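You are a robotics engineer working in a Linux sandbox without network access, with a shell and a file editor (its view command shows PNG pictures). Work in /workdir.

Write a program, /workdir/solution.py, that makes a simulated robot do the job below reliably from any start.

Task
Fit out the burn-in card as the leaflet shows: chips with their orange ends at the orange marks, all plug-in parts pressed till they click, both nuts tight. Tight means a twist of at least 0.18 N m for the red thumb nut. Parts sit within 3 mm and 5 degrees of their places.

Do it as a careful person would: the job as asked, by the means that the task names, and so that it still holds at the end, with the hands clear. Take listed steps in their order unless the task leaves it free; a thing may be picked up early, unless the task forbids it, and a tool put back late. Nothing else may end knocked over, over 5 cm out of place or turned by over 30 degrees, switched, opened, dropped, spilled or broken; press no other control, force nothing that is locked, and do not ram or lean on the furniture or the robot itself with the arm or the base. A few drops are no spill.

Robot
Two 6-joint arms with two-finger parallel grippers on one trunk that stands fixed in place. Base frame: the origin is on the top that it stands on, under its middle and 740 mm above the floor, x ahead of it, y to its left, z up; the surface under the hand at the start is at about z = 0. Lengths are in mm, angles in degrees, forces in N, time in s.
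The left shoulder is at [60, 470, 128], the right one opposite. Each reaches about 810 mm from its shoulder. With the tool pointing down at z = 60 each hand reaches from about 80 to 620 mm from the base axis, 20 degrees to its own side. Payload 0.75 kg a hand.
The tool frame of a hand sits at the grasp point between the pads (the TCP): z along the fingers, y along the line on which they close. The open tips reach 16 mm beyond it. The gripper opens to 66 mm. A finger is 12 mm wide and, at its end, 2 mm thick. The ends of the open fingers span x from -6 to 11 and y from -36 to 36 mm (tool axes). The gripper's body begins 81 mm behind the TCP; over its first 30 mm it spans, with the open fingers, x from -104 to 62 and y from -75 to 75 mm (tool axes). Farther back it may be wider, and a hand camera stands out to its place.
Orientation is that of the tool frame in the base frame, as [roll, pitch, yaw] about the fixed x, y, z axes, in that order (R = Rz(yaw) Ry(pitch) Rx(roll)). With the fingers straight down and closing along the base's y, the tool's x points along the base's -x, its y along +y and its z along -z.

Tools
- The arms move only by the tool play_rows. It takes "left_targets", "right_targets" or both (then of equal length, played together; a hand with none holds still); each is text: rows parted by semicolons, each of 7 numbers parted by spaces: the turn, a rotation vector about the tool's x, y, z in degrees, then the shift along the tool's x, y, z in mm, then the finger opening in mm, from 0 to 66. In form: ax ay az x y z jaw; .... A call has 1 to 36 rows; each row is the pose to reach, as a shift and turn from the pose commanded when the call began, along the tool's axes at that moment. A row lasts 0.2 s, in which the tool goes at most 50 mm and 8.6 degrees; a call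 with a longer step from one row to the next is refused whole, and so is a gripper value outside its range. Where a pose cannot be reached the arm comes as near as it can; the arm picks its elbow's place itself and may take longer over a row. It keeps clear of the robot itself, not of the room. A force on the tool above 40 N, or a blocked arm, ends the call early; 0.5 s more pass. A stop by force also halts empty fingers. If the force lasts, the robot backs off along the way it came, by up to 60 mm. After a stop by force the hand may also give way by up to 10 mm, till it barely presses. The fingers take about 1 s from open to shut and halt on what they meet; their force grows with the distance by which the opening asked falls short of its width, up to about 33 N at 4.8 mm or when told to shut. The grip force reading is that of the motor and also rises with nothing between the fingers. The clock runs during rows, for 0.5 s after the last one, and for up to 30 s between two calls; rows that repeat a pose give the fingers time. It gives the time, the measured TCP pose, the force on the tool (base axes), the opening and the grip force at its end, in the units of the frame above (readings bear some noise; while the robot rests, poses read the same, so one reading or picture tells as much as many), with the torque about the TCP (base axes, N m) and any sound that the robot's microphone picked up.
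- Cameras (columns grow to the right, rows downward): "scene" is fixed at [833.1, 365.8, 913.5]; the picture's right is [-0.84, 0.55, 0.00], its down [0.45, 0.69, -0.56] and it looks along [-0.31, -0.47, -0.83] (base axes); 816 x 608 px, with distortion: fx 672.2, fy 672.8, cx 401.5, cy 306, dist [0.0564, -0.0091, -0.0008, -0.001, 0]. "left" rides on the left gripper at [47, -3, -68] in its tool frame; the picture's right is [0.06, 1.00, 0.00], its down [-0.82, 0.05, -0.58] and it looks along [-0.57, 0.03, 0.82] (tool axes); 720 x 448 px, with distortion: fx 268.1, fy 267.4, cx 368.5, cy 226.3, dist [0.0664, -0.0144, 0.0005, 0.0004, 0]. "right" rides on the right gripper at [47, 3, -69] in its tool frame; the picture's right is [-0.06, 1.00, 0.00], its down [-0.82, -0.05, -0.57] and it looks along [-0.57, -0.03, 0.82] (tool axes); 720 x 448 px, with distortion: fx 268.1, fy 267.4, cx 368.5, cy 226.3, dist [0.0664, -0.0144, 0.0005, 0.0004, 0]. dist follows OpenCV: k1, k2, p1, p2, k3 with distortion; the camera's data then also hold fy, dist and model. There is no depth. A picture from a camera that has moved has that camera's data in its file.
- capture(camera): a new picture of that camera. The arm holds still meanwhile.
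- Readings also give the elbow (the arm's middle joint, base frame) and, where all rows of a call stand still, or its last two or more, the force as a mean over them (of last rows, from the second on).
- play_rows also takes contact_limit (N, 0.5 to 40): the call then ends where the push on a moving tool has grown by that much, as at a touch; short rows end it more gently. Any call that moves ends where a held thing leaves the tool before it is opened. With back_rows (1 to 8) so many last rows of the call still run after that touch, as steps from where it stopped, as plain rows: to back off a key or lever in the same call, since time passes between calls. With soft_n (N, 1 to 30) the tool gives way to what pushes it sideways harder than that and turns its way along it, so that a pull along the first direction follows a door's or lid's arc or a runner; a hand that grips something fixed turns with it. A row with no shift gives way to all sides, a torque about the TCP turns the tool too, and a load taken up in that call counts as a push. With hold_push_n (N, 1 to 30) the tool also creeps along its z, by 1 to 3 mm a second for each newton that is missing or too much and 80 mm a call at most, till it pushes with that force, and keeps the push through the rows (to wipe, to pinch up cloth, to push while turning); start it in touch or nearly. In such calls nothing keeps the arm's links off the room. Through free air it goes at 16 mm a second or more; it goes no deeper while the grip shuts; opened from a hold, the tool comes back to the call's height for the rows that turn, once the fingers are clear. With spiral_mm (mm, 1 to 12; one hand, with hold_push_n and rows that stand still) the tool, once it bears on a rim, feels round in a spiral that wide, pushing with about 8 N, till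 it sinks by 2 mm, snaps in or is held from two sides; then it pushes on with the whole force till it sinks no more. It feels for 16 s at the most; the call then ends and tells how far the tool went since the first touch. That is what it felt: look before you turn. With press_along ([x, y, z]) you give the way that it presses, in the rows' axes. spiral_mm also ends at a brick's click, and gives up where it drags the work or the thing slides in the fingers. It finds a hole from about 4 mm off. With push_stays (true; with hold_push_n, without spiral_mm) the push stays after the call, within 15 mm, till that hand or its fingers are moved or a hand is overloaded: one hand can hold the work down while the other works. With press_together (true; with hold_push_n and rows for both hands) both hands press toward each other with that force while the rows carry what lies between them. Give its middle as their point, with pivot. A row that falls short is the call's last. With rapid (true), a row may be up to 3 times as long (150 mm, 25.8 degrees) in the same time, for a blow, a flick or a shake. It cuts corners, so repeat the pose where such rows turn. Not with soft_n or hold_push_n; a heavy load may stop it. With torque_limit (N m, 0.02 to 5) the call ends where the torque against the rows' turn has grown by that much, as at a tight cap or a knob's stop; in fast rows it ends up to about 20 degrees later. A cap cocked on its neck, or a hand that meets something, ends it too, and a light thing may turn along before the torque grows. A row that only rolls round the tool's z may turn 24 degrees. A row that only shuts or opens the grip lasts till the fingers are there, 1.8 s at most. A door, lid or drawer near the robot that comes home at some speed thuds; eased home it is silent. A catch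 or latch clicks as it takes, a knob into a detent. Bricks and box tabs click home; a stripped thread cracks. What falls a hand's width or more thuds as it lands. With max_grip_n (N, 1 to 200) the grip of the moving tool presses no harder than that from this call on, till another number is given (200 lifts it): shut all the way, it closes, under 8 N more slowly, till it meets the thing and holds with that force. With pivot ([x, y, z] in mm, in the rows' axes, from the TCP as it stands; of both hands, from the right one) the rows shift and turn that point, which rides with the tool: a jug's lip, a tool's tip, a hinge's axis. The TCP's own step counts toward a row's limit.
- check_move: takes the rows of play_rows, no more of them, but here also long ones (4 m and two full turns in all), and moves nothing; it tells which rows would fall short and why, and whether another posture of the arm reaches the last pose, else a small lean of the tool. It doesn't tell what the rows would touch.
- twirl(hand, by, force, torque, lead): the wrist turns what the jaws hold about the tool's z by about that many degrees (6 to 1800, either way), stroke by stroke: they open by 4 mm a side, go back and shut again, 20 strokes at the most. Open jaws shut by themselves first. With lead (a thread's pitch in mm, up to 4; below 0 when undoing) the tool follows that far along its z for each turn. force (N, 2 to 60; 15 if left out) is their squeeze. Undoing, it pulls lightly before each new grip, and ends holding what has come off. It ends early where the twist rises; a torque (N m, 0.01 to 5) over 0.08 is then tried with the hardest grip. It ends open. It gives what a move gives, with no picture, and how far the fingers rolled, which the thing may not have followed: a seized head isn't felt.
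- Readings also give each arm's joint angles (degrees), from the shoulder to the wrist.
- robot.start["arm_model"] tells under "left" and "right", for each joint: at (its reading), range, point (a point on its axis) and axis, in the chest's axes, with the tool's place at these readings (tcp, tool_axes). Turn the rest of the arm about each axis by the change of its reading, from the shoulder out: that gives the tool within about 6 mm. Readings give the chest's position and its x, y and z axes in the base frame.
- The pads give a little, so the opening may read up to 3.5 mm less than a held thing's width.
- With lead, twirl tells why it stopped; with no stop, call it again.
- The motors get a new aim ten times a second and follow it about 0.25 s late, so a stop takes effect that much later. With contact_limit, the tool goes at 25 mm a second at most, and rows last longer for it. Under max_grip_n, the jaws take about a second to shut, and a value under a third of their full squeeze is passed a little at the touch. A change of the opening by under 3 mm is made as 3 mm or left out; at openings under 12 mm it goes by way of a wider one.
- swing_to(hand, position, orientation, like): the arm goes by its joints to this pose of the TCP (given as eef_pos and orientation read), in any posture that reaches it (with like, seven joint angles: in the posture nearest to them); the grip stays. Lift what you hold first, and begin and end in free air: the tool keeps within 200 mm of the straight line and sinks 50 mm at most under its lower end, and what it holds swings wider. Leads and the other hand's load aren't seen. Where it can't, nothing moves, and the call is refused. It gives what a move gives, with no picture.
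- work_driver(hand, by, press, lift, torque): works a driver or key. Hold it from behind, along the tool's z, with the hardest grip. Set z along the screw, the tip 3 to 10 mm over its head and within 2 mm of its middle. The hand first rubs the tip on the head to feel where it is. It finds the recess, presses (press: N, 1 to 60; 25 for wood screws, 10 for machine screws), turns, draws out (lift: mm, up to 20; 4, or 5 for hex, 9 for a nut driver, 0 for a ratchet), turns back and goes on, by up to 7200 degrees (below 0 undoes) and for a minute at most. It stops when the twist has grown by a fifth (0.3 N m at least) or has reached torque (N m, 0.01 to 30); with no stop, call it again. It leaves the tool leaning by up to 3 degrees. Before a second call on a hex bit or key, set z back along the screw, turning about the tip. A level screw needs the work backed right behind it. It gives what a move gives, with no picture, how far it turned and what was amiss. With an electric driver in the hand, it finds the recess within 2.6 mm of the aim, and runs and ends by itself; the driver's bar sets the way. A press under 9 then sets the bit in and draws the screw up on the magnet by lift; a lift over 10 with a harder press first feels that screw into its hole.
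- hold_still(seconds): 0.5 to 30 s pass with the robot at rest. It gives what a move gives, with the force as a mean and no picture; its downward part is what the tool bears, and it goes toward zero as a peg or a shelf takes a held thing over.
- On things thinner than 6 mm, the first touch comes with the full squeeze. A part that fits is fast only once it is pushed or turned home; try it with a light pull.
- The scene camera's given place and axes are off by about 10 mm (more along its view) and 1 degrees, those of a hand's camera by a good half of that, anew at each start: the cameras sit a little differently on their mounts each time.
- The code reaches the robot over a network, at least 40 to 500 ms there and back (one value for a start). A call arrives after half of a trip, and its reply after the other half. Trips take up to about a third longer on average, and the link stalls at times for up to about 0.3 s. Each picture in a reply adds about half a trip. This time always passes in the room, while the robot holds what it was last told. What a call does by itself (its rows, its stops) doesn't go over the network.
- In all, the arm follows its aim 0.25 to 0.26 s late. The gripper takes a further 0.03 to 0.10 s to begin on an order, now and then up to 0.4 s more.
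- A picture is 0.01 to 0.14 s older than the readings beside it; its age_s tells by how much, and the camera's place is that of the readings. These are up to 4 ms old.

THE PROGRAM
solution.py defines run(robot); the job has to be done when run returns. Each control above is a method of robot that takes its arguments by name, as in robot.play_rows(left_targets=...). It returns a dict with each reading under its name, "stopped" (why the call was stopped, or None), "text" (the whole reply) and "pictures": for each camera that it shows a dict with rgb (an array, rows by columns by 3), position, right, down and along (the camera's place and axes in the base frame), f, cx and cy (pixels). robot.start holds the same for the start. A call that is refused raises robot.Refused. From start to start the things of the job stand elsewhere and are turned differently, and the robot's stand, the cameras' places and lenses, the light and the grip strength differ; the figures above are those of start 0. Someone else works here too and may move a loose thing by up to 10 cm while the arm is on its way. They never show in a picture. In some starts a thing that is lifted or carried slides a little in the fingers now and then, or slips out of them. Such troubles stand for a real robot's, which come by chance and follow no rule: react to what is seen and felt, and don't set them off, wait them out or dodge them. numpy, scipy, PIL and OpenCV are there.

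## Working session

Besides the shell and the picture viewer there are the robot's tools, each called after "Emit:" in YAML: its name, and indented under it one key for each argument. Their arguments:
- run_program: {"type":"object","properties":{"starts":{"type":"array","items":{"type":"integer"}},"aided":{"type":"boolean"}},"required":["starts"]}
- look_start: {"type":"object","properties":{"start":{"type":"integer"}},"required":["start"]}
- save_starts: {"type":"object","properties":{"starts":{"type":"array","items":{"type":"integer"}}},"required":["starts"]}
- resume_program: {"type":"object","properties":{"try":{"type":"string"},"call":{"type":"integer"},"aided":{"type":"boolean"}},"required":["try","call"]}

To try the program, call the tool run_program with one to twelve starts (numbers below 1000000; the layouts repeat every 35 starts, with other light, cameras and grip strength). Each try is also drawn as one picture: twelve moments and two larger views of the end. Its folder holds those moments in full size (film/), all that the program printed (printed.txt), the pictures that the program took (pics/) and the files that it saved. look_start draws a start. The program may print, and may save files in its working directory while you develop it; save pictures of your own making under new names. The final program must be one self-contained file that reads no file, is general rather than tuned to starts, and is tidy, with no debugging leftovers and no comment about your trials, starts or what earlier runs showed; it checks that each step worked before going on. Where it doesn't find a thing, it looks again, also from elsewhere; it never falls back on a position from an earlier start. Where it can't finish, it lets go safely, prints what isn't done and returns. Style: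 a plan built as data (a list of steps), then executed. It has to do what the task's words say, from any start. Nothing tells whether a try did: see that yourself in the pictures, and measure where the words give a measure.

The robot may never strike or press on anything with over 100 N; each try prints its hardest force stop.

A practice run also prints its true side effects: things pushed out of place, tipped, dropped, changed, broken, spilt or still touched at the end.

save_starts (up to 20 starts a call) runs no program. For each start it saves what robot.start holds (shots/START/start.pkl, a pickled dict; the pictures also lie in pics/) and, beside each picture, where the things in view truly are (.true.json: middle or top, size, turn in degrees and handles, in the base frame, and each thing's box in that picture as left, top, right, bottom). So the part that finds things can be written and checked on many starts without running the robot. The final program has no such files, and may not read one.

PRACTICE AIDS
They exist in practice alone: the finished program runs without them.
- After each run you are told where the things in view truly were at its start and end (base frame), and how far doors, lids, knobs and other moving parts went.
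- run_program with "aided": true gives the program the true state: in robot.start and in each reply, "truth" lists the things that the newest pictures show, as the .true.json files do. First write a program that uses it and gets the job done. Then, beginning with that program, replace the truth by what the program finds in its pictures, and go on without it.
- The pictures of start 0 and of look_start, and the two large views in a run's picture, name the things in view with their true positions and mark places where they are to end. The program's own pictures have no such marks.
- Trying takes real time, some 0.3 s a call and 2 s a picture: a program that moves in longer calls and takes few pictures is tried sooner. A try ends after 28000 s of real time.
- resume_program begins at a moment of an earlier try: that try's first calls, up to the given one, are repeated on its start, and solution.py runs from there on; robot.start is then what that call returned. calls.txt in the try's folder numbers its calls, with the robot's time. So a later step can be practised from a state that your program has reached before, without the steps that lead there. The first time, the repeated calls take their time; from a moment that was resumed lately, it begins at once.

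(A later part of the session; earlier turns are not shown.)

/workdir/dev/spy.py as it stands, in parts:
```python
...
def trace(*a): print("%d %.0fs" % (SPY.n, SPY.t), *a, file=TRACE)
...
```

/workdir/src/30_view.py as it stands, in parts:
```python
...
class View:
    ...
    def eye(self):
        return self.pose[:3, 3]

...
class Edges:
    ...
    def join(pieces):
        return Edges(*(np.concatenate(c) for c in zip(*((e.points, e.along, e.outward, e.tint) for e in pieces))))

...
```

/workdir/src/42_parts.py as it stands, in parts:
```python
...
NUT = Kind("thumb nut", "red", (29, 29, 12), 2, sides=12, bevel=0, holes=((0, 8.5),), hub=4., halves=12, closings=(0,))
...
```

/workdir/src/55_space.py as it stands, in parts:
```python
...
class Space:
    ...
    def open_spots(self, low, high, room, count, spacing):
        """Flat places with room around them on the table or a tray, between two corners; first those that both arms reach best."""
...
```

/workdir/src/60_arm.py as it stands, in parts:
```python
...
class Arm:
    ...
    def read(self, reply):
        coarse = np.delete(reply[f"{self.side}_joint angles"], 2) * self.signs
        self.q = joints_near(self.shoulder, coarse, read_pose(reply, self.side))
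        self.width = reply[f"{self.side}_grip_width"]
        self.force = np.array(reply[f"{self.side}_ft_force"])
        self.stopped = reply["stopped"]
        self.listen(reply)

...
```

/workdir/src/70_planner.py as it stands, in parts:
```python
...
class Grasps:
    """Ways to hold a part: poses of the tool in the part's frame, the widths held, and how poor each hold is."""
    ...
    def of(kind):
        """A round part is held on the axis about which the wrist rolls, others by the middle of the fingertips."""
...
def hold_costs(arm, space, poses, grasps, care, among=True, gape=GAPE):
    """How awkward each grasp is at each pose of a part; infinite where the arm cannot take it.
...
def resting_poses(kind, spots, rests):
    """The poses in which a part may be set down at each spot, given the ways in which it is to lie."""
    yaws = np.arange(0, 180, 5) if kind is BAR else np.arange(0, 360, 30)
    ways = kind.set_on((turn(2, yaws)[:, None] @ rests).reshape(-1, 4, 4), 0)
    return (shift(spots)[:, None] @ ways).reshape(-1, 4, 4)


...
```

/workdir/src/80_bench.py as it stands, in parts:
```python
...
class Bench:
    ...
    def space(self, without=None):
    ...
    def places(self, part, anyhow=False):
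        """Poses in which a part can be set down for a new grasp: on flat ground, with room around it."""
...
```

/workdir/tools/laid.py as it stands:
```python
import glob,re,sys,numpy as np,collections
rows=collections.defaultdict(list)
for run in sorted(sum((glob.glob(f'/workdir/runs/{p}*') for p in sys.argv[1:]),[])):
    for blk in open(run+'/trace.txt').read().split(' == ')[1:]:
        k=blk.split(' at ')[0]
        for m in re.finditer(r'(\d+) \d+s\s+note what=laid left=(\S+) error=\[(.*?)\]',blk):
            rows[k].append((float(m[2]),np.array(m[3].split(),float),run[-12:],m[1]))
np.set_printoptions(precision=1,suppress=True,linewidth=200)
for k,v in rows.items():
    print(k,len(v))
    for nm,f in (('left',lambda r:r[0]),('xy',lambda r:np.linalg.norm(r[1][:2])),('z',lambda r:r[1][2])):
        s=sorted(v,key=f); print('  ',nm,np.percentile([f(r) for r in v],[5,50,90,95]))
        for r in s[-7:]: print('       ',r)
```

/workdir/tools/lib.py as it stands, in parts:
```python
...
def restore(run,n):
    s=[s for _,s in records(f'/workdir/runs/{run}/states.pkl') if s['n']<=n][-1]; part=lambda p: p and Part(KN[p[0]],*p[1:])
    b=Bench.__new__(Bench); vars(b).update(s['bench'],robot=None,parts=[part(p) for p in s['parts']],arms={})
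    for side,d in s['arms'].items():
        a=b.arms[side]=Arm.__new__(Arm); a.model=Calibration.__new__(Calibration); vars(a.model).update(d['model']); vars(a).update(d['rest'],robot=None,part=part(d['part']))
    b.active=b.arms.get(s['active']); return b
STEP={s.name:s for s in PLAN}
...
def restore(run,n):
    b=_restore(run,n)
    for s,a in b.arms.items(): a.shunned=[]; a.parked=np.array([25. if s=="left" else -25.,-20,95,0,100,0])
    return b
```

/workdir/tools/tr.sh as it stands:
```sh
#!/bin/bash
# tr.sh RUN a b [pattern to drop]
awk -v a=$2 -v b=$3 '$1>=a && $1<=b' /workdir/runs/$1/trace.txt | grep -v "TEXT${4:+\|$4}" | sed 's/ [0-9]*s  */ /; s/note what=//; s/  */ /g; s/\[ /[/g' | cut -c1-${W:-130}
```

```bash
cd /workdir/tools; cat >> laid.py <<'EOF'
print(sorted(float(r[1][2]) for r in rows['clamp bar']))
EOF
python laid.py 027 028 029 030 031 | tail -1; for r in 028_start44 028_start54 030_start92; do W=150 ./tr.sh $r 640 960 "hold\|axle\|refit\|touch\|line\|move\|pick" | grep -A22 "run the nut at S2" | cut -c1-110; done
```

```text
[-1.8, -1.6, -1.6, -1.6, -1.6, -1.3, -1.2, -1.2, -1.1, -1.1, -1.1, -1.1, -0.9, -0.9, -0.8, -0.8, -0.8, -0.8, -0.8, -0.8, -0.7, -0.7, -0.6, -0.6, -0.5, -0.4, -0.4, -0.3, -0.2, -0.2, 0.2, 0.4, 0.9, 1.4, 2.0, 2.1, 3.0, 3.3, 3.3, 3.5, 3.8, 3.9, 5.6, 5.7, 6.7, 6.7, 7.1, 7.2, 7.4, 7.4, 7.8, 7.9, 8.0, 8.2, 8.2, 8.3, 8.3, 8.4, 8.5, 8.6, 9.3, 9.8, 9.8, 9.9, 12.5, 25.9, 26.0]
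802 == run the nut at S2 down
807 card [-0.5 -0. -0.2 0.1 0.2 -0.1] 71 74
807 stance side=left q=[-52.1 45.8 44. -1.7 80.3 -160. ] lean=10.0
819 STOP play_rows stopped in row 9 (left hand): the held thing left the tool; the commanded pose is now the m
819 stroke width=28.1 turned=159.2
826 card [-1.2 0.2 -0. 0.1 0.3 -0. ] 68 71
826 stance side=left q=[-52.1 45.8 44. -1.7 80.3 -160. ] lean=10.0
856 STOP play_rows stopped in row 11 (left hand): the held thing left the tool; the commanded pose is now the 
856 stroke width=28.1 turned=364.9
863 card [-1.6 1.2 -0.2 0.1 0.2 0.3] 65 68
863 stance side=left q=[-52.1 45.8 44. -1.7 80.3 -160. ] lean=10.0
876 stroke width=28.1 turned=684.4
881 STOP play_rows stopped in row 9 (left hand): the held thing left the tool; the commanded pose is now the m
881 stroke width=28.9 turned=863.9
888 card [-1.6 1.2 -0.4 0.1 0.2 0.2] 61 65
888 stance side=left q=[-52.1 45.8 44. -1.7 80.3 -160. ] lean=10.0
906 STOP play_rows stopped in row 8 (left hand): the held thing left the tool; the commanded pose is now the m
906 stroke width=28.9 turned=1008.2
913 card [-1.8 0.9 -0.1 0. 0.2 0.2] 68 70
913 stance side=left q=[-52.1 45.8 44. -1.7 80.3 -160. ] lean=10.0
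935 stroke width=28.1 turned=1328.0
943 stroke width=28.1 turned=1647.5
948 stroke width=28.1 turned=1919.6
847 == run the nut at S2 down
852 card [-1. 0.2 -1. 0.3 0.2 -0.3] 49 51
852 stance side=left q=[-51.8 28.5 74.6 4.1 77. -160. ] lean=0.0
868 STOP play_rows stopped in row 9 (left hand): the held thing left the tool; the commanded pose is now the m
868 stroke width=27.8 turned=166.1
875 card [-1.1 0.3 -1. 0.3 0.2 -0.3] 50 51
875 stance side=left q=[-51.8 28.5 74.6 4.1 77. -160. ] lean=0.0
892 STOP play_rows stopped in row 9 (left hand): the held thing left the tool; the commanded pose is now the m
892 stroke width=27.8 turned=333.0
899 card [-1.3 0.2 -0.9 0.3 0.3 -0.2] 50 52
899 stance side=left q=[-51.8 28.5 74.6 4.1 77. -160. ] lean=0.0
909 stroke width=29.7 turned=652.4
914 stroke width=29.4 turned=971.8
919 stroke width=28.6 turned=1291.4
924 stroke width=28.1 turned=1611.0
929 stroke width=27.5 turned=1919.8
932 == tighten the nut at S2
935 card [-1.2 0.4 -1. 0.3 0.3 -0.2] 50 51
935 stance side=left q=[-51.8 28.5 74.6 4.1 77. -160. ] lean=0.0
726 == run the nut at S2 down
731 card [-0.5 0.1 -0.7 0.3 0.2 -0.1] 47 51
731 stance side=left q=[-53.1 35.4 62.3 -2.4 81. -160. ] lean=0.0
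743 STOP play_rows stopped in row 9 (left hand): the held thing left the tool; the commanded pose is now the m
743 stroke width=27.6 turned=157.8
750 card [-0.1 0.2 -0.6 0.3 0.2 -0.1] 41 48
750 stance side=left q=[-53.1 35.4 62.3 -2.4 81. -160. ] lean=0.0
771 STOP play_rows stopped in row 7 (left hand): the held thing left the tool; the commanded pose is now the m
771 stroke width=27.6 turned=288.4
778 card [-0.5 0.1 -1. 0.3 0.2 -0.1] 44 49
778 stance side=left q=[-53.1 35.4 62.3 -2.4 81. -160. ] lean=0.0
790 stroke width=27.6 turned=607.9
799 stroke width=27.6 turned=927.3
807 stroke width=27.6 turned=1246.8
812 stroke width=27.6 turned=1566.4
817 stroke width=27.6 turned=1885.8
822 stroke width=27.6 turned=2005.8
825 == tighten the nut at S2
827 card [-0.4 0.2 -0.9 0.3 0.2 -0.1] 43 49
827 stance side=left q=[-53.1 35.4 62.3 -2.4 81. -160. ] lean=0.0
856 twists twists=[0.0, 0.06, 0.07, 0.05, 0.08, 0.05, 0.09, 0.06, 0.06, 0.06, 0.04, 0.04, 0.03, 0.08, 0.16, 0.
860 card [0.4 0.1 -0.2 0.1 0.1 -0. ] 53 73
860 off error=[-0.6 -0.2 -0.6 0.1 -0.2 2.5]
```

```bash
cd /workdir/tools; cat > offs.py <<'EOF'
import glob,re,sys,numpy as np,collections
np.set_printoptions(precision=1,suppress=True,linewidth=200)
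for run in sorted(sum((glob.glob(f'/workdir/runs/{p}*') for p in sys.argv[2:]),[])):
    for blk in open(run+'/trace.txt').read().split(' == ')[1:]:
        if not blk.startswith(sys.argv[1]): continue
        o=[m[1] for m in re.finditer(r'off error=(.*)',blk)]
        l=[m[1].split()[2] for m in re.finditer(r'what=laid left=\S+ error=\[(.*?)\]',blk)]
        if o: print(run[-12:],l[-1:],*[' '.join(x.split()) for x in o])
EOF
python offs.py "clamp bar" 028 029 030 031; python offs.py "thumb nut" 028 029 030 031 | awk 'NF>9'
```

```text
/028_start35 ['-0.2'] [ 0.2 -0.5 -0.1 -0. -0.1 -0. ]
/028_start39 ['-1.6'] [ 0.3 -0.9 0.3 0.1 0. 0. ]
/028_start42 ['-0.7'] [-0.3 -0.2 -0.3 -0.1 -0. -0.1]
/028_start44 ['-0.8'] [ 0.3 0.5 0.2 -0.1 -0. -0. ]
/028_start45 ['0.2'] [ 0.2 -1. 0.7 -0.1 0. 0. ]
/028_start46 ['-1.2'] [ 0.5 -0. 0.2 0.4 0. 0. ]
/028_start47 ['-1.6'] [ 0.1 0.4 -0.7 -0.1 -0. 0. ]
/028_start52 ['-1.6'] [ 0.4 -0.1 -0.3 0. -0.1 -0.1]
/028_start54 ['0.9'] [ 0.3 -0.9 0.8 -0. -0. -0. ]
/028_start65 ['-0.2'] [ 0.2 0.4 -1.1 0.3 -0.1 0.3]
/028_start71 ['-0.8'] [-0.1 -0.1 -0.3 -0.1 -0.1 -0.1]
/028_start75 ['-0.8'] [-0.2 0.9 -1.2 0.1 -0. 0. ]
030_start100 ['-0.5'] [ 0.5 0.5 -0.9 0. -0.2 0. ]
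030_start102 ['-1.3'] [ 0.3 -0.7 -0.2 0.2 -0. -0.1]
030_start110 ['-0.9'] [ 0.4 0.6 -0.8 0.2 -0.2 0. ]
/030_start73 ['-0.8'] [ 0.3 0. -0.4 -0. -0.1 -0. ]
/030_start74 ['2.1'] [ 0.3 1.4 -0.3 0.2 0.1 0. ]
/030_start76 ['-0.7'] [ 0.3 -0. 1.2 0.4 0. 0.1]
/030_start79 ['-1.1'] [-0.5 0.3 0.1 0.2 0. -0.1]
/030_start83 ['-0.4'] [ 0.2 1.4 -0.9 0.3 -0.1 -0.1]
/030_start87 ['-0.4'] [ 0.5 -0.1 -0.8 0.1 -0.1 -0.1]
/030_start92 ['2.'] [-0.2 0.2 -0.6 0.2 -0. -0.3]
/030_start93 ['-1.2'] [ 0.4 -0.2 -0.7 0.1 -0. -0.1]
/030_start96 ['-0.6'] [ 0.1 0.7 -0.5 -0. -0.1 -0.3]
031_start107 ['1.4'] [-0.1 -1.9 1. -1.1 0.1 -0.2]
031_start111 ['-1.1'] [-0.1 0.3 1.1 0.3 0. -0.3]
031_start113 ['-0.8'] [ 0.2 -0.3 0.1 -0. -0. -0.2]
031_start120 ['-0.6'] [ 0.4 0.1 -0.4 0.1 -0.1 -0. ]
031_start121 ['-1.1'] [ 0.5 -0.6 -0.2 0.1 -0.1 -0.1]
031_start123 ['-1.1'] [ 0.5 -0.5 0.1 0.2 -0. -0.2]
031_start125 ['-0.9'] [ 0.3 0.4 -0.8 -0.2 -0. 0. ]
031_start126 ['0.4'] [ 0.3 0.2 0.3 -0. 0.1 0. ]
031_start130 ['-0.8'] [ 0.1 0.1 -0.6 0.1 -0.1 -0. ]
031_start133 ['-1.8'] [ 0.1 0.8 -0.7 0.6 0.3 -0.1]
031_start134 ['-0.3'] [ 0.4 0.7 -0.7 0.1 -0. -0.1]
031_start135 ['-1.6'] [ 0.3 -0.1 -0.4 0.1 0.1 0.2]
/028_start44 ['-0.5'] [ 0.1 -1.2 -0.6 -0.5 -0.1 0. ]
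/028_start75 ['-0.4'] [ 0. 0.5 -0.1 0.1 -0. -0. ]
/030_start74 ['0.1'] [ 0.1 0.2 0.5 -0.1 -0. -2. ]
```

```bash
cd /workdir/tools; W=170 ./tr.sh 031_start126 480 980 "hold\|axle\| card\|touch\|line" | head -90
```

```text
498 laid left=10.3 error=[0.4 0. 7.8 1. 1.5 -0.1]
525 laid left=10.4 error=[0.7 -0.6 9.3 0.4 1.5 0.2]
527 STOP play_rows stopped in row 7 (left hand): the force on the tool passed its limit at 40 N (the readings are from after the stop); the commanded pose is now the meas
527 MISHAP the left arm was stopped: stopped in row 7 (left hand): the force on the tool passed its limit at 40 N (the readings are from after the stop); the commanded po
527 == recover
532 MISHAP the left arm did not get where it was sent
532 == recover
545 down error=[0.9 -0.3 2.2 -1. 0.2 0.5] left=2.5
548 == clamp bar at the studs
552 refit clamp n2 m1.07 tilt1 [580.7 211. 14.4] moved 2
552 move clamp bar [580.7 211. 14.4] z [-0. -0. 1.] left w20 [0. 0. 0.] 44>45 c3.1 final
562 pick error=[0.3 0.4 -0.3 -0.1 -0.2 0.2] depth=10.3
596 laid left=5.1 error=[0.1 -0.8 3.3 0.6 1.5 0.3]
623 laid left=10.0 error=[0.5 -1.2 8.4 0.6 1.1 0.3]
694 MISHAP the left arm cannot reach that far
694 == recover
705 down error=[0. -1.4 0. -0.2 -0.3 0.3] left=0.0
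708 == clamp bar at the studs
712 refit clamp n2 m0.79 tilt1 [581.2 209.6 14.5] moved 1
712 move clamp bar [581.2 209.6 14.5] z [0. -0. 1.] left w20 [0. 0. 0.] 44>45 c3.8 final
722 pick error=[0.5 0.6 0.7 0.2 -0.1 -0.4] depth=10.1
766 laid left=13.6 error=[0.1 -1. 12.5 0.5 0.3 0.1]
795 laid left=2.9 error=[0.4 -1.3 0.4 0.9 1.9 0.3]
799 off error=[0.3 0.2 0.3 -0. 0.1 0. ]
799 == thumb nut at S1
803 refit thumb n2 m0.85 tilt0 [498.1 159.6 18.6] moved 1
803 move thumb nut [498.1 159.6 18. ] z [0. -0. 1.] NONE
807 refit thumb n2 m0.89 tilt0 [448.3 260.5 18.9] moved 2
807 move thumb nut [448.3 260.5 18. ] z [0. 0. 1.] NONE
809 refit thumb n1 m0.81 tilt2 [497.5 158.4 17.3] moved 1
819 pick error=[-0.8 1.1 0.4 0.4 -0.2 0.2] depth=9.3
830 down error=[-1.5 0.3 -0.3 0.2 0.6 0.3] left=-0.2
833 MISHAP no hand can get at the thumb nut
833 == recover
834 == thumb nut at S1
836 refit thumb n1 m0.87 tilt2 [448.2 259.5 17.1] moved 1
836 move thumb nut [448.2 259.5 18. ] z [-0. 0. 1.] NONE
838 refit thumb n1 m0.87 tilt1 [312.5 267.2 9. ] moved 2
838 move thumb nut [312.5 267.2 10. ] z [0. -0. 1.] NONE
840 refit thumb n1 m0.83 tilt2 [448.1 259.9 17.2] moved 1
855 pick error=[1.3 0.6 0.8 0. -0.8 -0.3] depth=9.3
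867 down error=[-0.6 -0.3 0.2 -0.2 0.1 -0.2] left=0.2
870 MISHAP no hand can get at the thumb nut
870 == recover
871 == thumb nut at S1
873 refit thumb n1 m0.83 tilt1 [446.3 97.9 17.4] moved 1
873 move thumb nut [446.3 97.9 18. ] z [-0. -0. 1.] NONE
875 refit thumb n1 m0.87 tilt1 [312.9 267.1 9.6] moved 1
875 move thumb nut [312.9 267.1 10. ] z [0. -0. 1.] NONE
877 refit thumb n1 m0.83 tilt1 [447. 97.1 17.5] moved 1
889 pick error=[1.3 0.1 0.5 -0.5 -0.3 0.2] depth=9.3
901 down error=[1. 1. -0.4 0.4 -0. -0.2] left=-0.4
904 MISHAP no hand can get at the thumb nut
904 == recover
905 == thumb nut at S1
907 refit thumb n1 m0.87 tilt1 [437. 252.7 17.2] moved 1
907 move thumb nut [437. 252.7 18. ] z [0. 0. 1.] NONE
909 refit thumb n1 m0.87 tilt1 [312.5 267. 9.2] moved 1
909 move thumb nut [312.5 267. 10. ] z [0. -0. 1.] NONE
911 refit thumb n1 m0.87 tilt1 [438.2 254. 17.4] moved 2
922 pick error=[0. -0.2 0.5 -0.3 -0.4 -0.1] depth=9.3
934 down error=[0.2 0.8 0.1 0.3 -0.3 0. ] left=0.1
937 MISHAP no hand can get at the thumb nut
937 == recover
938 == thumb nut at S2
940 refit thumb n1 m0.85 tilt1 [447.2 97.2 17.6] moved 2
940 move thumb nut [447.2 97.2 18. ] z [0. 0. 1.] left w29 [1.6 2.8 -3.9] 15>15 c1.1 final
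950 pick error=[0.4 0. -0.2 -0.4 -0. 0.2] depth=11.3
973 laid left=-0.1 error=[0.5 -1.3 -0.5 0.7 1.3 0.1]
977 off error=[-0.2 -0.7 0.1 -0.4 -0. -1.1]
977 == run the nut at S1 down
977 MISHAP nothing is fitted at S1
977 == recover
977 == run the nut at S1 down
977 MISHAP nothing is fitted at S1
977 == recover
977 == run the nut at S1 down
977 MISHAP nothing is fitted at S1
977 == recover
977 == run the nut at S1 down
977 MISHAP nothing is fitted at S1
978 == end
```

View /workdir/runs/031_start126/film.png

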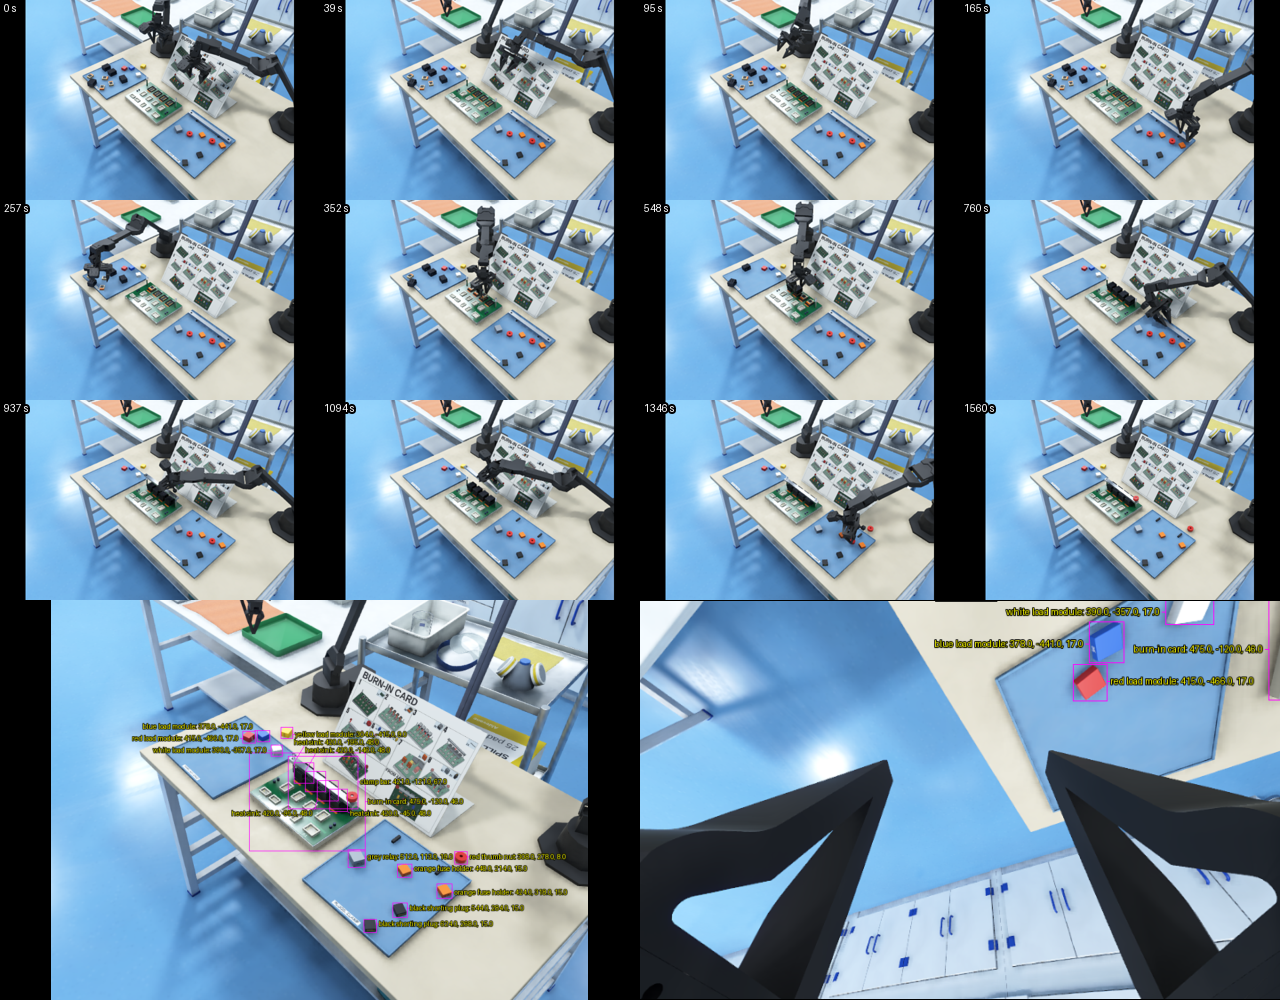

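```bash
cd /workdir/tools; cat ../src/70_planner.py ../src/55_space.py; cat > a_.py <<'EOF'
from lib import *
b=restore('031_start126',799)
print(b.card[:3,3],b.leaflet[:3,3],b.leaflet[:3,0],[f.mean(0) for f in b.fixtures])
nut=[p for p in b.parts if p.kind is NUT][0]; print(nut.pose[:3,3])
arms=list(b.arms.values()); sp=b.space(nut)
for anyhow in (0,1):
    P=b.places(nut,anyhow); print(len(P))
    g=Grasps.of(NUT)
    for k in range(len(P)):
        if P[k,2,2]>.9:
            c=[hold_costs(a,sp,P[k:k+1],g,.25).min() for a in arms]
            if np.isfinite(c).all() or P[k,0,3]<400: print(P[k,:3,3],c)
    break
G=(b.card@STEP['S1'].seat)[None]
print([hold_costs(a,sp,G,g,1.).min() for a in arms])
EOF
python a_.py
```

```text
# ---------------------------------------------------------------- choosing hands and grasps

HOVER = 42.  # how high over a part the hand stops to look
GAPE = 10.  # how much wider than a part the fingers open
REGRASP_COST = 1.
PAD = np.array([(x, 0, z) for z in range(-20, 17) for x in range(-16, 17)
                if -1.5 - .36 * (16.5 - z) < x < 8.3 + .2 * (16.5 - z)])


def upward(pose):
    """That axis of a pose which points up most."""
    axis = np.abs(pose[2, :3]).argmax()
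    return pose[:3, axis] * np.sign(pose[2, axis])


def obscurity(kind, grasp):
    """How poorly the camera shows the tilt of a held part, for seeing no more than one face of it."""
    squareness = np.abs(unit(carry(grasp, SIGHT[:3, 3]))).max()
    return .5 * ramp(squareness, .94, .98) * (kind is not BAR) + ramp(squareness, .93, .95) * kind.slim


@dataclass
class Grasps:
    """Ways to hold a part: poses of the tool in the part's frame, the widths held, and how poor each hold is."""
    poses: np.ndarray
    widths: np.ndarray
    flaws: np.ndarray

    @staticmethod
    @functools.cache
    def of(kind):
        """A round part is held on the axis about which the wrist rolls, others by the middle of the fingertips."""
        poses, widths, flaws = [], [], []
        step, tip = (5, TIP * Z) if kind.sides > 4 else (15, TIP)
        sideways = (0,) if kind.sides > 4 else range(-60, 61, 15) if kind is BAR else (-3, 0, 3)
        for axis in kind.closings:
            across, along = np.delete(np.eye(3), axis, 0)
            face = kind.size * (1, max(np.tan(np.pi / kind.sides), .4), 1) / 2 + 1e-6
            for way, angle, u, v in itertools.product((1, -1), range(0, 360, step), sideways, (-3, 0, 2, 6)):
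                closing = way * np.eye(3)[axis]
                pose = frame(np.cross(closing, along), closing, along, u * across + v * along) @ turn(1, angle) @ shift(-tip)
                pad = carry(pose, PAD)
                pad = pad[(np.abs(pad) < face).all(1)]
                if len(pad) >= 35 and (np.abs(carry(pose, HAND_BODY)) > kind.size / 2 + 12).any(1).all():
                    poses.append(pose)
                    widths.append(kind.size[axis])
                    flaws.append(.6 * (1 - ramp(len(pad), 35, 170)) + .04 * np.linalg.norm(pad.mean(0)[:2]) + obscurity(kind, pose))
        return Grasps(np.array(poses), np.array(widths), np.array(flaws))

    @staticmethod
    def pokes(kind):
        """Poses of the shut fingertips on a part's top, with their lower corner at its middle."""
        yaw, lean = (v.ravel() for v in np.meshgrid(np.arange(0, 360, 15), np.arange(-45, 46, 5)))
        corner = TIP - 4 * np.sign(lean)[:, None] * X
        poses = shift(0, 0, kind.solid(np.eye(4))[:, 2].max()) @ turn(2, yaw) @ turn(1, 180 + lean) @ shift(-corner)
        return Grasps(poses, 0 * yaw, .1 * np.abs(np.sin(np.radians(yaw))))


def hold_costs(arm, space, poses, grasps, care, among=True, gape=GAPE):
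    """How awkward each grasp is at each pose of a part; infinite where the arm cannot take it.

    `care` tells how much a steady, upright hand matters there.
    """
    ups = np.array([upward(pose) for pose in poses])
    costs = np.full((len(poses), len(grasps.poses)), np.inf)
    closing, pointing = (np.einsum("pi,pij,gj->pg", ups, poses[:, :3, :3], grasps.poses[:, :3, axis]) for axis in (1, 2))
    for width in np.unique(grasps.widths):
        which, how = np.nonzero((np.abs(closing) < .2) & (pointing < -.45) & (grasps.widths == width) & among)
        tools = poses[which] @ grasps.poses[how]
        q = arm.model.joints(tools)
        which, how, tools, q = (column[within_limits(q, 2)] for column in (which, how, tools, q))
        above = arm.model.joints(shift(HOVER * ups[which]) @ tools)
        gap = np.minimum(base_gap(q), base_gap(above))
        good = within_limits(above, 2) & (np.abs(q - above).max(1) < 40) & (gap > 0)
        which, how, q, above, gap = (column[good] for column in (which, how, q, above, gap))
        frames, fingers = arm.model.frames(q), finger_points(min(width + gape, OPEN), width)
        room = space.clearance(frames, fingers, 2)
        strain = (ramp(np.minimum(q[:, 4], above[:, 4]), 30, 8) + ramp(np.minimum(q[:, 2], above[:, 2]), 30, 20)
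                  + .5 * ramp(np.abs(q[:, 3]), 60, 150) + .2 * ramp(np.abs(q[:, 5]), 90, 170) + 3 * ramp(gap, 20, 5))
        lean, slant = (np.degrees(np.arccos(np.clip(-frames[-1][:, 2, :3] @ way, -1, 1))) for way in (Z, unit(Z - .58 * X)))
        cramped = space.above(carry(frames[-1], fingers), 5) < -3
        middles, eyes = poses[which, :3, 3], (frames[-1] @ SIGHT)[:, :3, 3]
        hidden = space.above(middles[:, None] + np.linspace(.2, 1, 9)[:, None] * (eyes - middles)[:, None], 2) < 0
        unsteady = (lean / 45) ** 2 + (q[:, 3] / 90) ** 2 + 2.5 * stretch(q) + .6 * hidden
        awkward = .4 * cramped + .6 * strain + care * unsteady + .1 * (slant / 45) ** 2 + arm.aversion(q)
        costs[which, how] = np.where(room > 0, awkward, np.inf)
    return costs + grasps.flaws / 2


def resting_poses(kind, spots, rests):
    """The poses in which a part may be set down at each spot, given the ways in which it is to lie."""
    yaws = np.arange(0, 180, 5) if kind is BAR else np.arange(0, 360, 30)
    ways = kind.set_on((turn(2, yaws)[:, None] @ rests).reshape(-1, 4, 4), 0)
    return (shift(spots)[:, None] @ ways).reshape(-1, 4, 4)


@dataclass
class Move:
    """One carry of a part: the grasp in its frame, and the pose that it is brought to."""
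    arm: Arm
    grasp: np.ndarray
    width: float
    cost: float
    place: np.ndarray = None
    final: bool = False
    gape: float = GAPE
    skew: tuple = (0,) * 6  # the fingers meet the part as if it were twisted by this


def plan_move(arms, space, part, goals, places, care):
    """The first carry of the cheapest series that brings a part to one of the goals, or None.

    The part may be set down at `places` on its way, to be taken anew by the same hand or the other.
    """
    kind, grasps = part.kind, Grasps.of(part.kind)
    count = len(grasps.poses)

    def costs(poses, weight=.25, among=np.ones(2 * count, bool), gape=GAPE):
        return np.hstack([hold_costs(arm, space, poses, grasps, weight, among[k * count:][:count], gape)
                          for k, arm in enumerate(arms)]).astype(np.float32)

    def move(state, place, final, cost):
        twin = kind.equals[starts[:, state].argmin()]
        return Move(arms[state // count], twin @ grasps.poses[state % count], grasps.widths[state % count],
                    cost, place @ inv(twin), final)

    starts, ends = costs(part.pose @ kind.equals), costs(goals, care)
    if np.isinf(ends).all():  # the fingers may then brush a neighbour as they open
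        ends = costs(goals, care, gape=GAPE / 2)
    first, last = starts.min(0), ends.min(0)
    state = (first + last).argmin()
    best = move(state, goals[ends[:, state].argmin()], True, (first + last)[state])
    useful = np.isfinite(first) | np.isfinite(last)
    handy = np.tile(grasps.flaws < np.median(grasps.flaws), 2)
    table = np.full((len(places), 2 * count), np.inf, np.float32)
    for regrasps, among in ((1, useful), (6, handy & ~useful)):
        if not len(places) or best.cost <= first.min() + last.min() + min(regrasps, 2) * REGRASP_COST + .6:
            break
        table = np.minimum(table, np.vstack([costs(some, among=among) for some in np.split(places, range(36, len(places), 36))]))
        onward = last
        for _ in range(regrasps):
            onward = table + (table + np.minimum(last, onward.reshape(-1, 2 * count).min(0))).min(1, keepdims=True) + REGRASP_COST
        totals = first + onward
        place, state = np.unravel_index(totals.argmin(), totals.shape)
        if totals[place, state] < best.cost:
            best = move(state, places[place], False, totals[place, state])
    return best if np.isfinite(best.cost) else None


def plan_prying(arms, space, part):
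    """A way to lift a part that the fingers cannot meet squarely and with room to spare, or None."""
    grasps, moves = Grasps.of(part.kind), []
    tips = TIP - 3 * Z + (grasps.widths[:, None, None] / 2 - 3) * np.array([Y, -Y])
    for angle in (0, 10, 20, 30, 40)[:1 if part.kind is BAR else None]:
        skews, gape = np.unique(np.pad(angle * unit(steps_around(1)[1:]), ((0, 0), (3, 0))), axis=0), 6 + .45 * angle
        touching = (np.abs(carry(twist(skews)[:, None] @ grasps.poses, tips)) < part.kind.size / 2).all((2, 3))
        tipping = np.linalg.norm(skews[:, 3:] @ part.pose[:2, :3].T, axis=1, keepdims=True)
        for arm in arms:
            costs = hold_costs(arm, space, part.pose @ twist(skews), grasps, .25, touching, gape) + (angle + tipping) / 30
            skew, how = np.unravel_index(costs.argmin(), costs.shape)
            moves.append(Move(arm, grasps.poses[how], grasps.widths[how], costs[skew, how], gape=gape, skew=skews[skew]))
    best = min(moves, key=lambda move: move.cost)
    return best if np.isfinite(best.cost) else None


# ---------------------------------------------------------------- free space


class Space:
    """The table as a map of heights. A solid is the corners of a convex body; it fills all room below its top."""
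    ORIGIN = np.array([-250., -950.])
    SHAPE = (1900, 1200)

    def __init__(self, solids, bases=()):
        self.solids, self.bases, self.maps = list(solids), list(bases), {}

    def heights(self, margin, bases):
        """Tenths of a millimetre, with every solid grown by the margin."""
        if (margin, bases) not in self.maps:
            layers = [(solid[:, 2].max() + up * margin, out * margin, solid)
                      for solid in self.solids + self.bases * bases for up, out in ((.5, 1.), (1., .6))]
            heights = np.full(self.SHAPE, 10 * margin, np.int16)
            for top, out, solid in sorted(layers, key=lambda layer: layer[0]):
                hull = cv2.convexHull(np.round((solid[:, :2] - self.ORIGIN) * 16).astype(np.int32))
                cv2.fillConvexPoly(heights, hull, round(10 * top), shift=4)
                cv2.polylines(heights, [hull], True, round(10 * top), max(1, round(2 * out - 1)), shift=4)
            self.maps[margin, bases] = heights
        return self.maps[margin, bases]

    def under(self, points, margin=0, bases=True):
        """The height under each point of the solids grown by the margin."""
        cells = (points[..., :2] + (.5 - self.ORIGIN)).astype(np.int32)
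        return self.heights(margin, bases)[cells[..., 1].clip(0, self.SHAPE[0] - 1), cells[..., 0].clip(0, self.SHAPE[1] - 1)] / 10

    def above(self, points, margin, bases=True):
        """How high the lowest of each set of points lies over those solids."""
        return (points[..., 2] - self.under(points, margin, bases)).min(-1)

    def uneven(self, point, reach):
        """Whether there is anything near a point that a part could lean on."""
        return np.ptp(self.under(point + steps_around(reach / 9, (9, 9, 0)))) > 2

    def open_spots(self, low, high, room, count, spacing):
        """Flat places with room around them on the table or a tray, between two corners; first those that both arms reach best."""
        heights = self.heights(0, True)
        flat = ((heights == 0) | (heights == 10 * TRAY_FLOOR)).astype(np.uint8)
        (left, top), (right, bottom) = (np.array([low, high]) - self.ORIGIN).astype(int)
        free = cv2.distanceTransform(flat, cv2.DIST_L2, 3)[top:bottom, left:right]
        x, y = np.meshgrid(np.arange(left, right) + self.ORIGIN[0], np.arange(top, bottom) + self.ORIGIN[1])
        merit = np.where(free > room, 1000 + np.minimum(free, room + 15) - .15 * np.hypot(x - 60, np.abs(y) + 470), 0)
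        spots = []
        while len(spots) < count and merit.max() > 0:
            column, row = cv2.minMaxLoc(merit)[3]
            cv2.circle(merit, (column, row), spacing, 0, -1)
            spots.append((x[row, column], y[row, column], heights[row + top, column + left] / 10))
        return np.array(spots).reshape(-1, 3)

    def clearance(self, frames, fingers, margin):
        """The same for a whole arm. Its bulkier pieces keep a wider berth than the fingers' points."""
        return np.minimum.reduce([self.above(carry(frames[-1], fingers), margin),
                                  self.above(carry(frames[-1], HAND_BODY), margin + 5),
                                  self.above(link_points(frames), margin + 42, bases=False)])
[ 482.12 -132.16    0.  ] [319.33 -38.34   0.  ] [1. 0. 0.] [array([388.67, 189.02,   8.72])]
[498.09 159.4   18.  ]
240
[356.  10.  10.] [np.float64(inf), np.float64(inf)]
[356.  10.  10.] [np.float64(inf), np.float64(inf)]
[356.  10.  10.] [np.float64(0.29290570619669776), np.float64(inf)]
[356.  10.  10.] [np.float64(0.2821195649649339), np.float64(inf)]
[356.  10.  10.] [np.float64(0.2953872564557625), np.float64(inf)]
[356.  10.  10.] [np.float64(0.7917715111879033), np.float64(inf)]
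[356.  10.  10.] [np.float64(inf), np.float64(inf)]
[356.  10.  10.] [np.float64(inf), np.float64(inf)]
[356.  10.  10.] [np.float64(0.2929057061966981), np.float64(inf)]
[356.  10.  10.] [np.float64(0.2821195649649339), np.float64(inf)]
[356.  10.  10.] [np.float64(0.2953872564557625), np.float64(inf)]
[356.  10.  10.] [np.float64(0.7917715111879033), np.float64(inf)]
[354. -60.  10.] [np.float64(inf), np.float64(inf)]
[354. -60.  10.] [np.float64(inf), np.float64(inf)]
[354. -60.  10.] [np.float64(inf), np.float64(0.2833698110225953)]
[354. -60.  10.] [np.float64(inf), np.float64(0.26424430901375456)]
[354. -60.  10.] [np.float64(inf), np.float64(0.26902011140677723)]
[354. -60.  10.] [np.float64(inf), np.float64(inf)]
[354. -60.  10.] [np.float64(inf), np.float64(inf)]
[354. -60.  10.] [np.float64(inf), np.float64(inf)]
[354. -60.  10.] [np.float64(inf), np.float64(0.2833698110225953)]
[354. -60.  10.] [np.float64(inf), np.float64(0.26424430901375456)]
[354. -60.  10.] [np.float64(inf), np.float64(0.26902011140677723)]
[354. -60.  10.] [np.float64(inf), np.float64(inf)]
[262. 220.  10.] [np.float64(0.45953476384348363), np.float64(inf)]
[262. 220.  10.] [np.float64(0.8020495252359637), np.float64(inf)]
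[262. 220.  10.] [np.float64(inf), np.float64(inf)]
[262. 220.  10.] [np.float64(inf), np.float64(inf)]
[262. 220.  10.] [np.float64(0.53035969638322), np.float64(inf)]
[262. 220.  10.] [np.float64(0.4190449669969817), np.float64(inf)]
[262. 220.  10.] [np.float64(0.4595347638434838), np.float64(inf)]
[262. 220.  10.] [np.float64(0.8020495252359638), np.float64(inf)]
[262. 220.  10.] [np.float64(inf), np.float64(inf)]
[262. 220.  10.] [np.float64(inf), np.float64(inf)]
[262. 220.  10.] [np.float64(0.53035969638322), np.float64(inf)]
[262. 220.  10.] [np.float64(0.4190449669969817), np.float64(inf)]
[ 355. -130.   10.] [np.float64(inf), np.float64(inf)]
[ 355. -130.   10.] [np.float64(inf), np.float64(inf)]
[ 355. -130.   10.] [np.float64(inf), np.float64(0.2721561236835794)]
[ 355. -130.   10.] [np.float64(inf), np.float64(0.2436645328419726)]
[ 355. -130.   10.] [np.float64(inf), np.float64(0.27215612368357933)]
[ 355. -130.   10.] [np.float64(inf), np.float64(inf)]
[ 355. -130.   10.] [np.float64(inf), np.float64(inf)]
[ 355. -130.   10.] [np.float64(inf), np.float64(inf)]
[ 355. -130.   10.] [np.float64(inf), np.float64(0.2721561236835794)]
[ 355. -130.   10.] [np.float64(inf), np.float64(0.2436645328419726)]
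[ 355. -130.   10.] [np.float64(inf), np.float64(0.27215612368357933)]
[ 355. -130.   10.] [np.float64(inf), np.float64(inf)]
[ 262. -296.   10.] [np.float64(inf), np.float64(0.4419975331760314)]
[ 262. -296.   10.] [np.float64(inf), np.float64(0.4194082767532052)]
[ 262. -296.   10.] [np.float64(inf), np.float64(0.5270958359012923)]
[ 262. -296.   10.] [np.float64(inf), np.float64(inf)]
[ 262. -296.   10.] [np.float64(inf), np.float64(inf)]
[ 262. -296.   10.] [np.float64(inf), np.float64(0.665065035823798)]
[ 262. -296.   10.] [np.float64(inf), np.float64(0.4419975331760315)]
[ 262. -296.   10.] [np.float64(inf), np.float64(0.4194082767532052)]
[ 262. -296.   10.] [np.float64(inf), np.float64(0.5270958359012924)]
[ 262. -296.   10.] [np.float64(inf), np.float64(inf)]
[ 262. -296.   10.] [np.float64(inf), np.float64(inf)]
[ 262. -296.   10.] [np.float64(inf), np.float64(0.6650650358237986)]
[ 355. -201.   10.] [np.float64(inf), np.float64(inf)]
[ 355. -201.   10.] [np.float64(inf), np.float64(inf)]
[ 355. -201.   10.] [np.float64(inf), np.float64(0.24622034471636367)]
[ 355. -201.   10.] [np.float64(inf), np.float64(0.24058544648257535)]
[ 355. -201.   10.] [np.float64(inf), np.float64(0.27155792593141737)]
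[ 355. -201.   10.] [np.float64(inf), np.float64(inf)]
[ 355. -201.   10.] [np.float64(inf), np.float64(inf)]
[ 355. -201.   10.] [np.float64(inf), np.float64(inf)]
[ 355. -201.   10.] [np.float64(inf), np.float64(0.24622034471636367)]
[ 355. -201.   10.] [np.float64(inf), np.float64(0.24058544648257535)]
[ 355. -201.   10.] [np.float64(inf), np.float64(0.27155792593141737)]
[ 355. -201.   10.] [np.float64(inf), np.float64(inf)]
[315. 266.  10.] [np.float64(0.24078080694884407), np.float64(inf)]
[315. 266.  10.] [np.float64(0.24503612951450965), np.float64(inf)]
[315. 266.  10.] [np.float64(0.23872369208810967), np.float64(inf)]
[315. 266.  10.] [np.float64(0.24012618764397442), np.float64(inf)]
[315. 266.  10.] [np.float64(0.24259447831908854), np.float64(inf)]
[315. 266.  10.] [np.float64(0.24463452113211775), np.float64(inf)]
[315. 266.  10.] [np.float64(0.24078080694884407), np.float64(inf)]
[315. 266.  10.] [np.float64(0.24503612951450965), np.float64(inf)]
[315. 266.  10.] [np.float64(0.23872369208810967), np.float64(inf)]
[315. 266.  10.] [np.float64(0.24012618764397442), np.float64(inf)]
[315. 266.  10.] [np.float64(0.24259447831908854), np.float64(inf)]
[315. 266.  10.] [np.float64(0.24463452113211787), np.float64(inf)]
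[ 352. -279.   10.] [np.float64(inf), np.float64(0.2731981716526318)]
[ 352. -279.   10.] [np.float64(inf), np.float64(0.24436841434972228)]
[ 352. -279.   10.] [np.float64(inf), np.float64(0.2715573157046237)]
[ 352. -279.   10.] [np.float64(inf), np.float64(0.2400391997198469)]
[ 352. -279.   10.] [np.float64(inf), np.float64(0.23871258001929568)]
[ 352. -279.   10.] [np.float64(inf), np.float64(0.24501338538908618)]
[ 352. -279.   10.] [np.float64(inf), np.float64(0.2731981716526318)]
[ 352. -279.   10.] [np.float64(inf), np.float64(0.24436841434972228)]
[ 352. -279.   10.] [np.float64(inf), np.float64(0.2715573157046237)]
[ 352. -279.   10.] [np.float64(inf), np.float64(0.2400391997198469)]
[ 352. -279.   10.] [np.float64(inf), np.float64(0.23871258001929568)]
[ 352. -279.   10.] [np.float64(inf), np.float64(0.24501338538908618)]
[ 316. -341.   10.] [np.float64(inf), np.float64(0.24127315090668466)]
[ 316. -341.   10.] [np.float64(inf), np.float64(0.2446732005874165)]
[ 316. -341.   10.] [np.float64(inf), np.float64(0.2421459160733932)]
[ 316. -341.   10.] [np.float64(inf), np.float64(0.2397196148259292)]
[ 316. -341.   10.] [np.float64(inf), np.float64(0.2386359118891029)]
[ 316. -341.   10.] [np.float64(inf), np.float64(0.24509245455833642)]
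[ 316. -341.   10.] [np.float64(inf), np.float64(0.24127315090668455)]
[ 316. -341.   10.] [np.float64(inf), np.float64(0.2446732005874165)]
[ 316. -341.   10.] [np.float64(inf), np.float64(0.24214591607339306)]
[ 316. -341.   10.] [np.float64(inf), np.float64(0.2397196148259292)]
[ 316. -341.   10.] [np.float64(inf), np.float64(0.2386359118891029)]
[ 316. -341.   10.] [np.float64(inf), np.float64(0.24509245455833648)]
[ 262. -386.   10.] [np.float64(inf), np.float64(0.2518527466969137)]
[ 262. -386.   10.] [np.float64(inf), np.float64(0.24471285948234459)]
[ 262. -386.   10.] [np.float64(inf), np.float64(0.24192136935396844)]
[ 262. -386.   10.] [np.float64(inf), np.float64(0.2395286439861855)]
[ 262. -386.   10.] [np.float64(inf), np.float64(0.23862244482468872)]
[ 262. -386.   10.] [np.float64(inf), np.float64(0.2394730149567438)]
[ 262. -386.   10.] [np.float64(inf), np.float64(0.2518527466969138)]
[ 262. -386.   10.] [np.float64(inf), np.float64(0.24471285948234459)]
[ 262. -386.   10.] [np.float64(inf), np.float64(0.24192136935396852)]
[ 262. -386.   10.] [np.float64(inf), np.float64(0.2395286439861855)]
[ 262. -386.   10.] [np.float64(inf), np.float64(0.23862244482468875)]
[ 262. -386.   10.] [np.float64(inf), np.float64(0.2394730149567438)]
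[ 263. -456.   10.] [np.float64(inf), np.float64(0.24311456920882252)]
[ 263. -456.   10.] [np.float64(inf), np.float64(0.2429943343865072)]
[ 263. -456.   10.] [np.float64(inf), np.float64(0.2402956076805416)]
[ 263. -456.   10.] [np.float64(inf), np.float64(0.23876274197948058)]
[ 263. -456.   10.] [np.float64(inf), np.float64(0.2389422973393687)]
[ 263. -456.   10.] [np.float64(inf), np.float64(0.2406917983491597)]
[ 263. -456.   10.] [np.float64(inf), np.float64(0.24311456920882252)]
[ 263. -456.   10.] [np.float64(inf), np.float64(0.24299433438650717)]
[ 263. -456.   10.] [np.float64(inf), np.float64(0.24029560768054165)]
[ 263. -456.   10.] [np.float64(inf), np.float64(0.23876274197948058)]
[ 263. -456.   10.] [np.float64(inf), np.float64(0.2389422973393687)]
[ 263. -456.   10.] [np.float64(inf), np.float64(0.2406917983491597)]
[np.float64(inf), np.float64(0.2599012802622944)]
```

```bash
cd /workdir/tools; cat > a_.py <<'EOF'
from lib import *
import re
for run in ('031_start126','031_start111','031_start120','031_start121','031_start113','031_start107','031_start135','031_start125','031_start134'):
    n=[int(l.split()[0]) for l in open(f'/workdir/runs/{run}/trace.txt') if '== thumb nut at S1' in l][0]
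    b=restore(run,n); nut=[p for p in b.parts if p.kind is NUT][0]; arms=list(b.arms.values()); sp=b.space(nut); x,y=b.card[:2,3]
    S=sp.open_spots((x-220,y-400),(x+120,y+400),27.5,150,12); S=S[np.abs(S[:,1]-b.leaflet[1,3])<150]
    P=resting_poses(NUT,S,[np.eye(4)]); g=Grasps.of(NUT)
    C=np.array([hold_costs(a,sp,P,g,.25).min(1).reshape(len(S),-1).min(1) for a in arms])
    both=S[np.isfinite(C).all(0)]
    print(run,b.card[:2,3],b.leaflet[:2,3],len(S),'both',len(both),both.min(0,initial=999)[:2],both.max(0,initial=-999)[:2],'S1',[np.isfinite(hold_costs(a,sp,(b.card@STEP['S1'].seat)[None],g,1.).min()) for a in arms], b.places(nut)[::12,:2,3][:3].round().tolist())
EOF
python a_.py
```

```text
031_start126 [ 482.12 -132.16] [319.33 -38.34] 30 both 3 [354. -50.] [355. -26.] S1 [np.False_, np.True_] [[356.0, 10.0], [354.0, -60.0], [446.0, 98.0]]
031_start111 [ 467.24 -106.8 ] [299.12 -66.25] 31 both 6 [337. -63.] [338.  12.] S1 [np.False_, np.True_] [[337.0, 0.0], [337.0, -71.0], [247.0, 193.0]]
031_start120 [ 451.23 -196.14] [ 255.46 -150.27] 47 both 34 [ 293. -165.] [333.  -5.] S1 [np.False_, np.True_] [[313.0, 0.0], [308.0, -70.0], [234.0, 109.0]]
031_start121 [470.73 -76.33] [267.2  -89.92] 90 both 65 [ 302. -161.] [347.  57.] S1 [np.True_, np.True_] [[319.0, 0.0], [316.0, -70.0], [322.0, 70.0]]
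031_start113 [443.13  -3.86] [274.54  24.59] 22 both 12 [312. -61.] [314.  89.] S1 [np.True_, np.True_] [[312.0, 0.0], [312.0, -71.0], [313.0, 70.0]]
031_start107 [395.08 -52.56] [238.97   3.2 ] 15 both 4 [271. -13.] [271.  26.] S1 [np.True_, np.True_] [[271.0, 0.0], [270.0, 70.0], [356.0, 190.0]]
031_start135 [ 462.01 -170.96] [ 269.76 -118.05] 52 both 38 [ 295. -139.] [338.  -4.] S1 [np.False_, np.True_] [[304.0, -25.0], [290.0, 44.0], [316.0, -94.0]]
031_start125 [ 489.99 -155.45] [279.76 -95.04] 114 both 85 [ 306. -151.] [423.  48.] S1 [np.False_, np.True_] [[319.0, 0.0], [386.0, 21.0], [326.0, -70.0]]
031_start134 [ 474.09 -150.9 ] [267.87 -54.14] 95 both 82 [ 294. -144.] [361.  91.] S1 [np.False_, np.True_] [[311.0, 0.0], [306.0, 70.0], [317.0, -70.0]]
```

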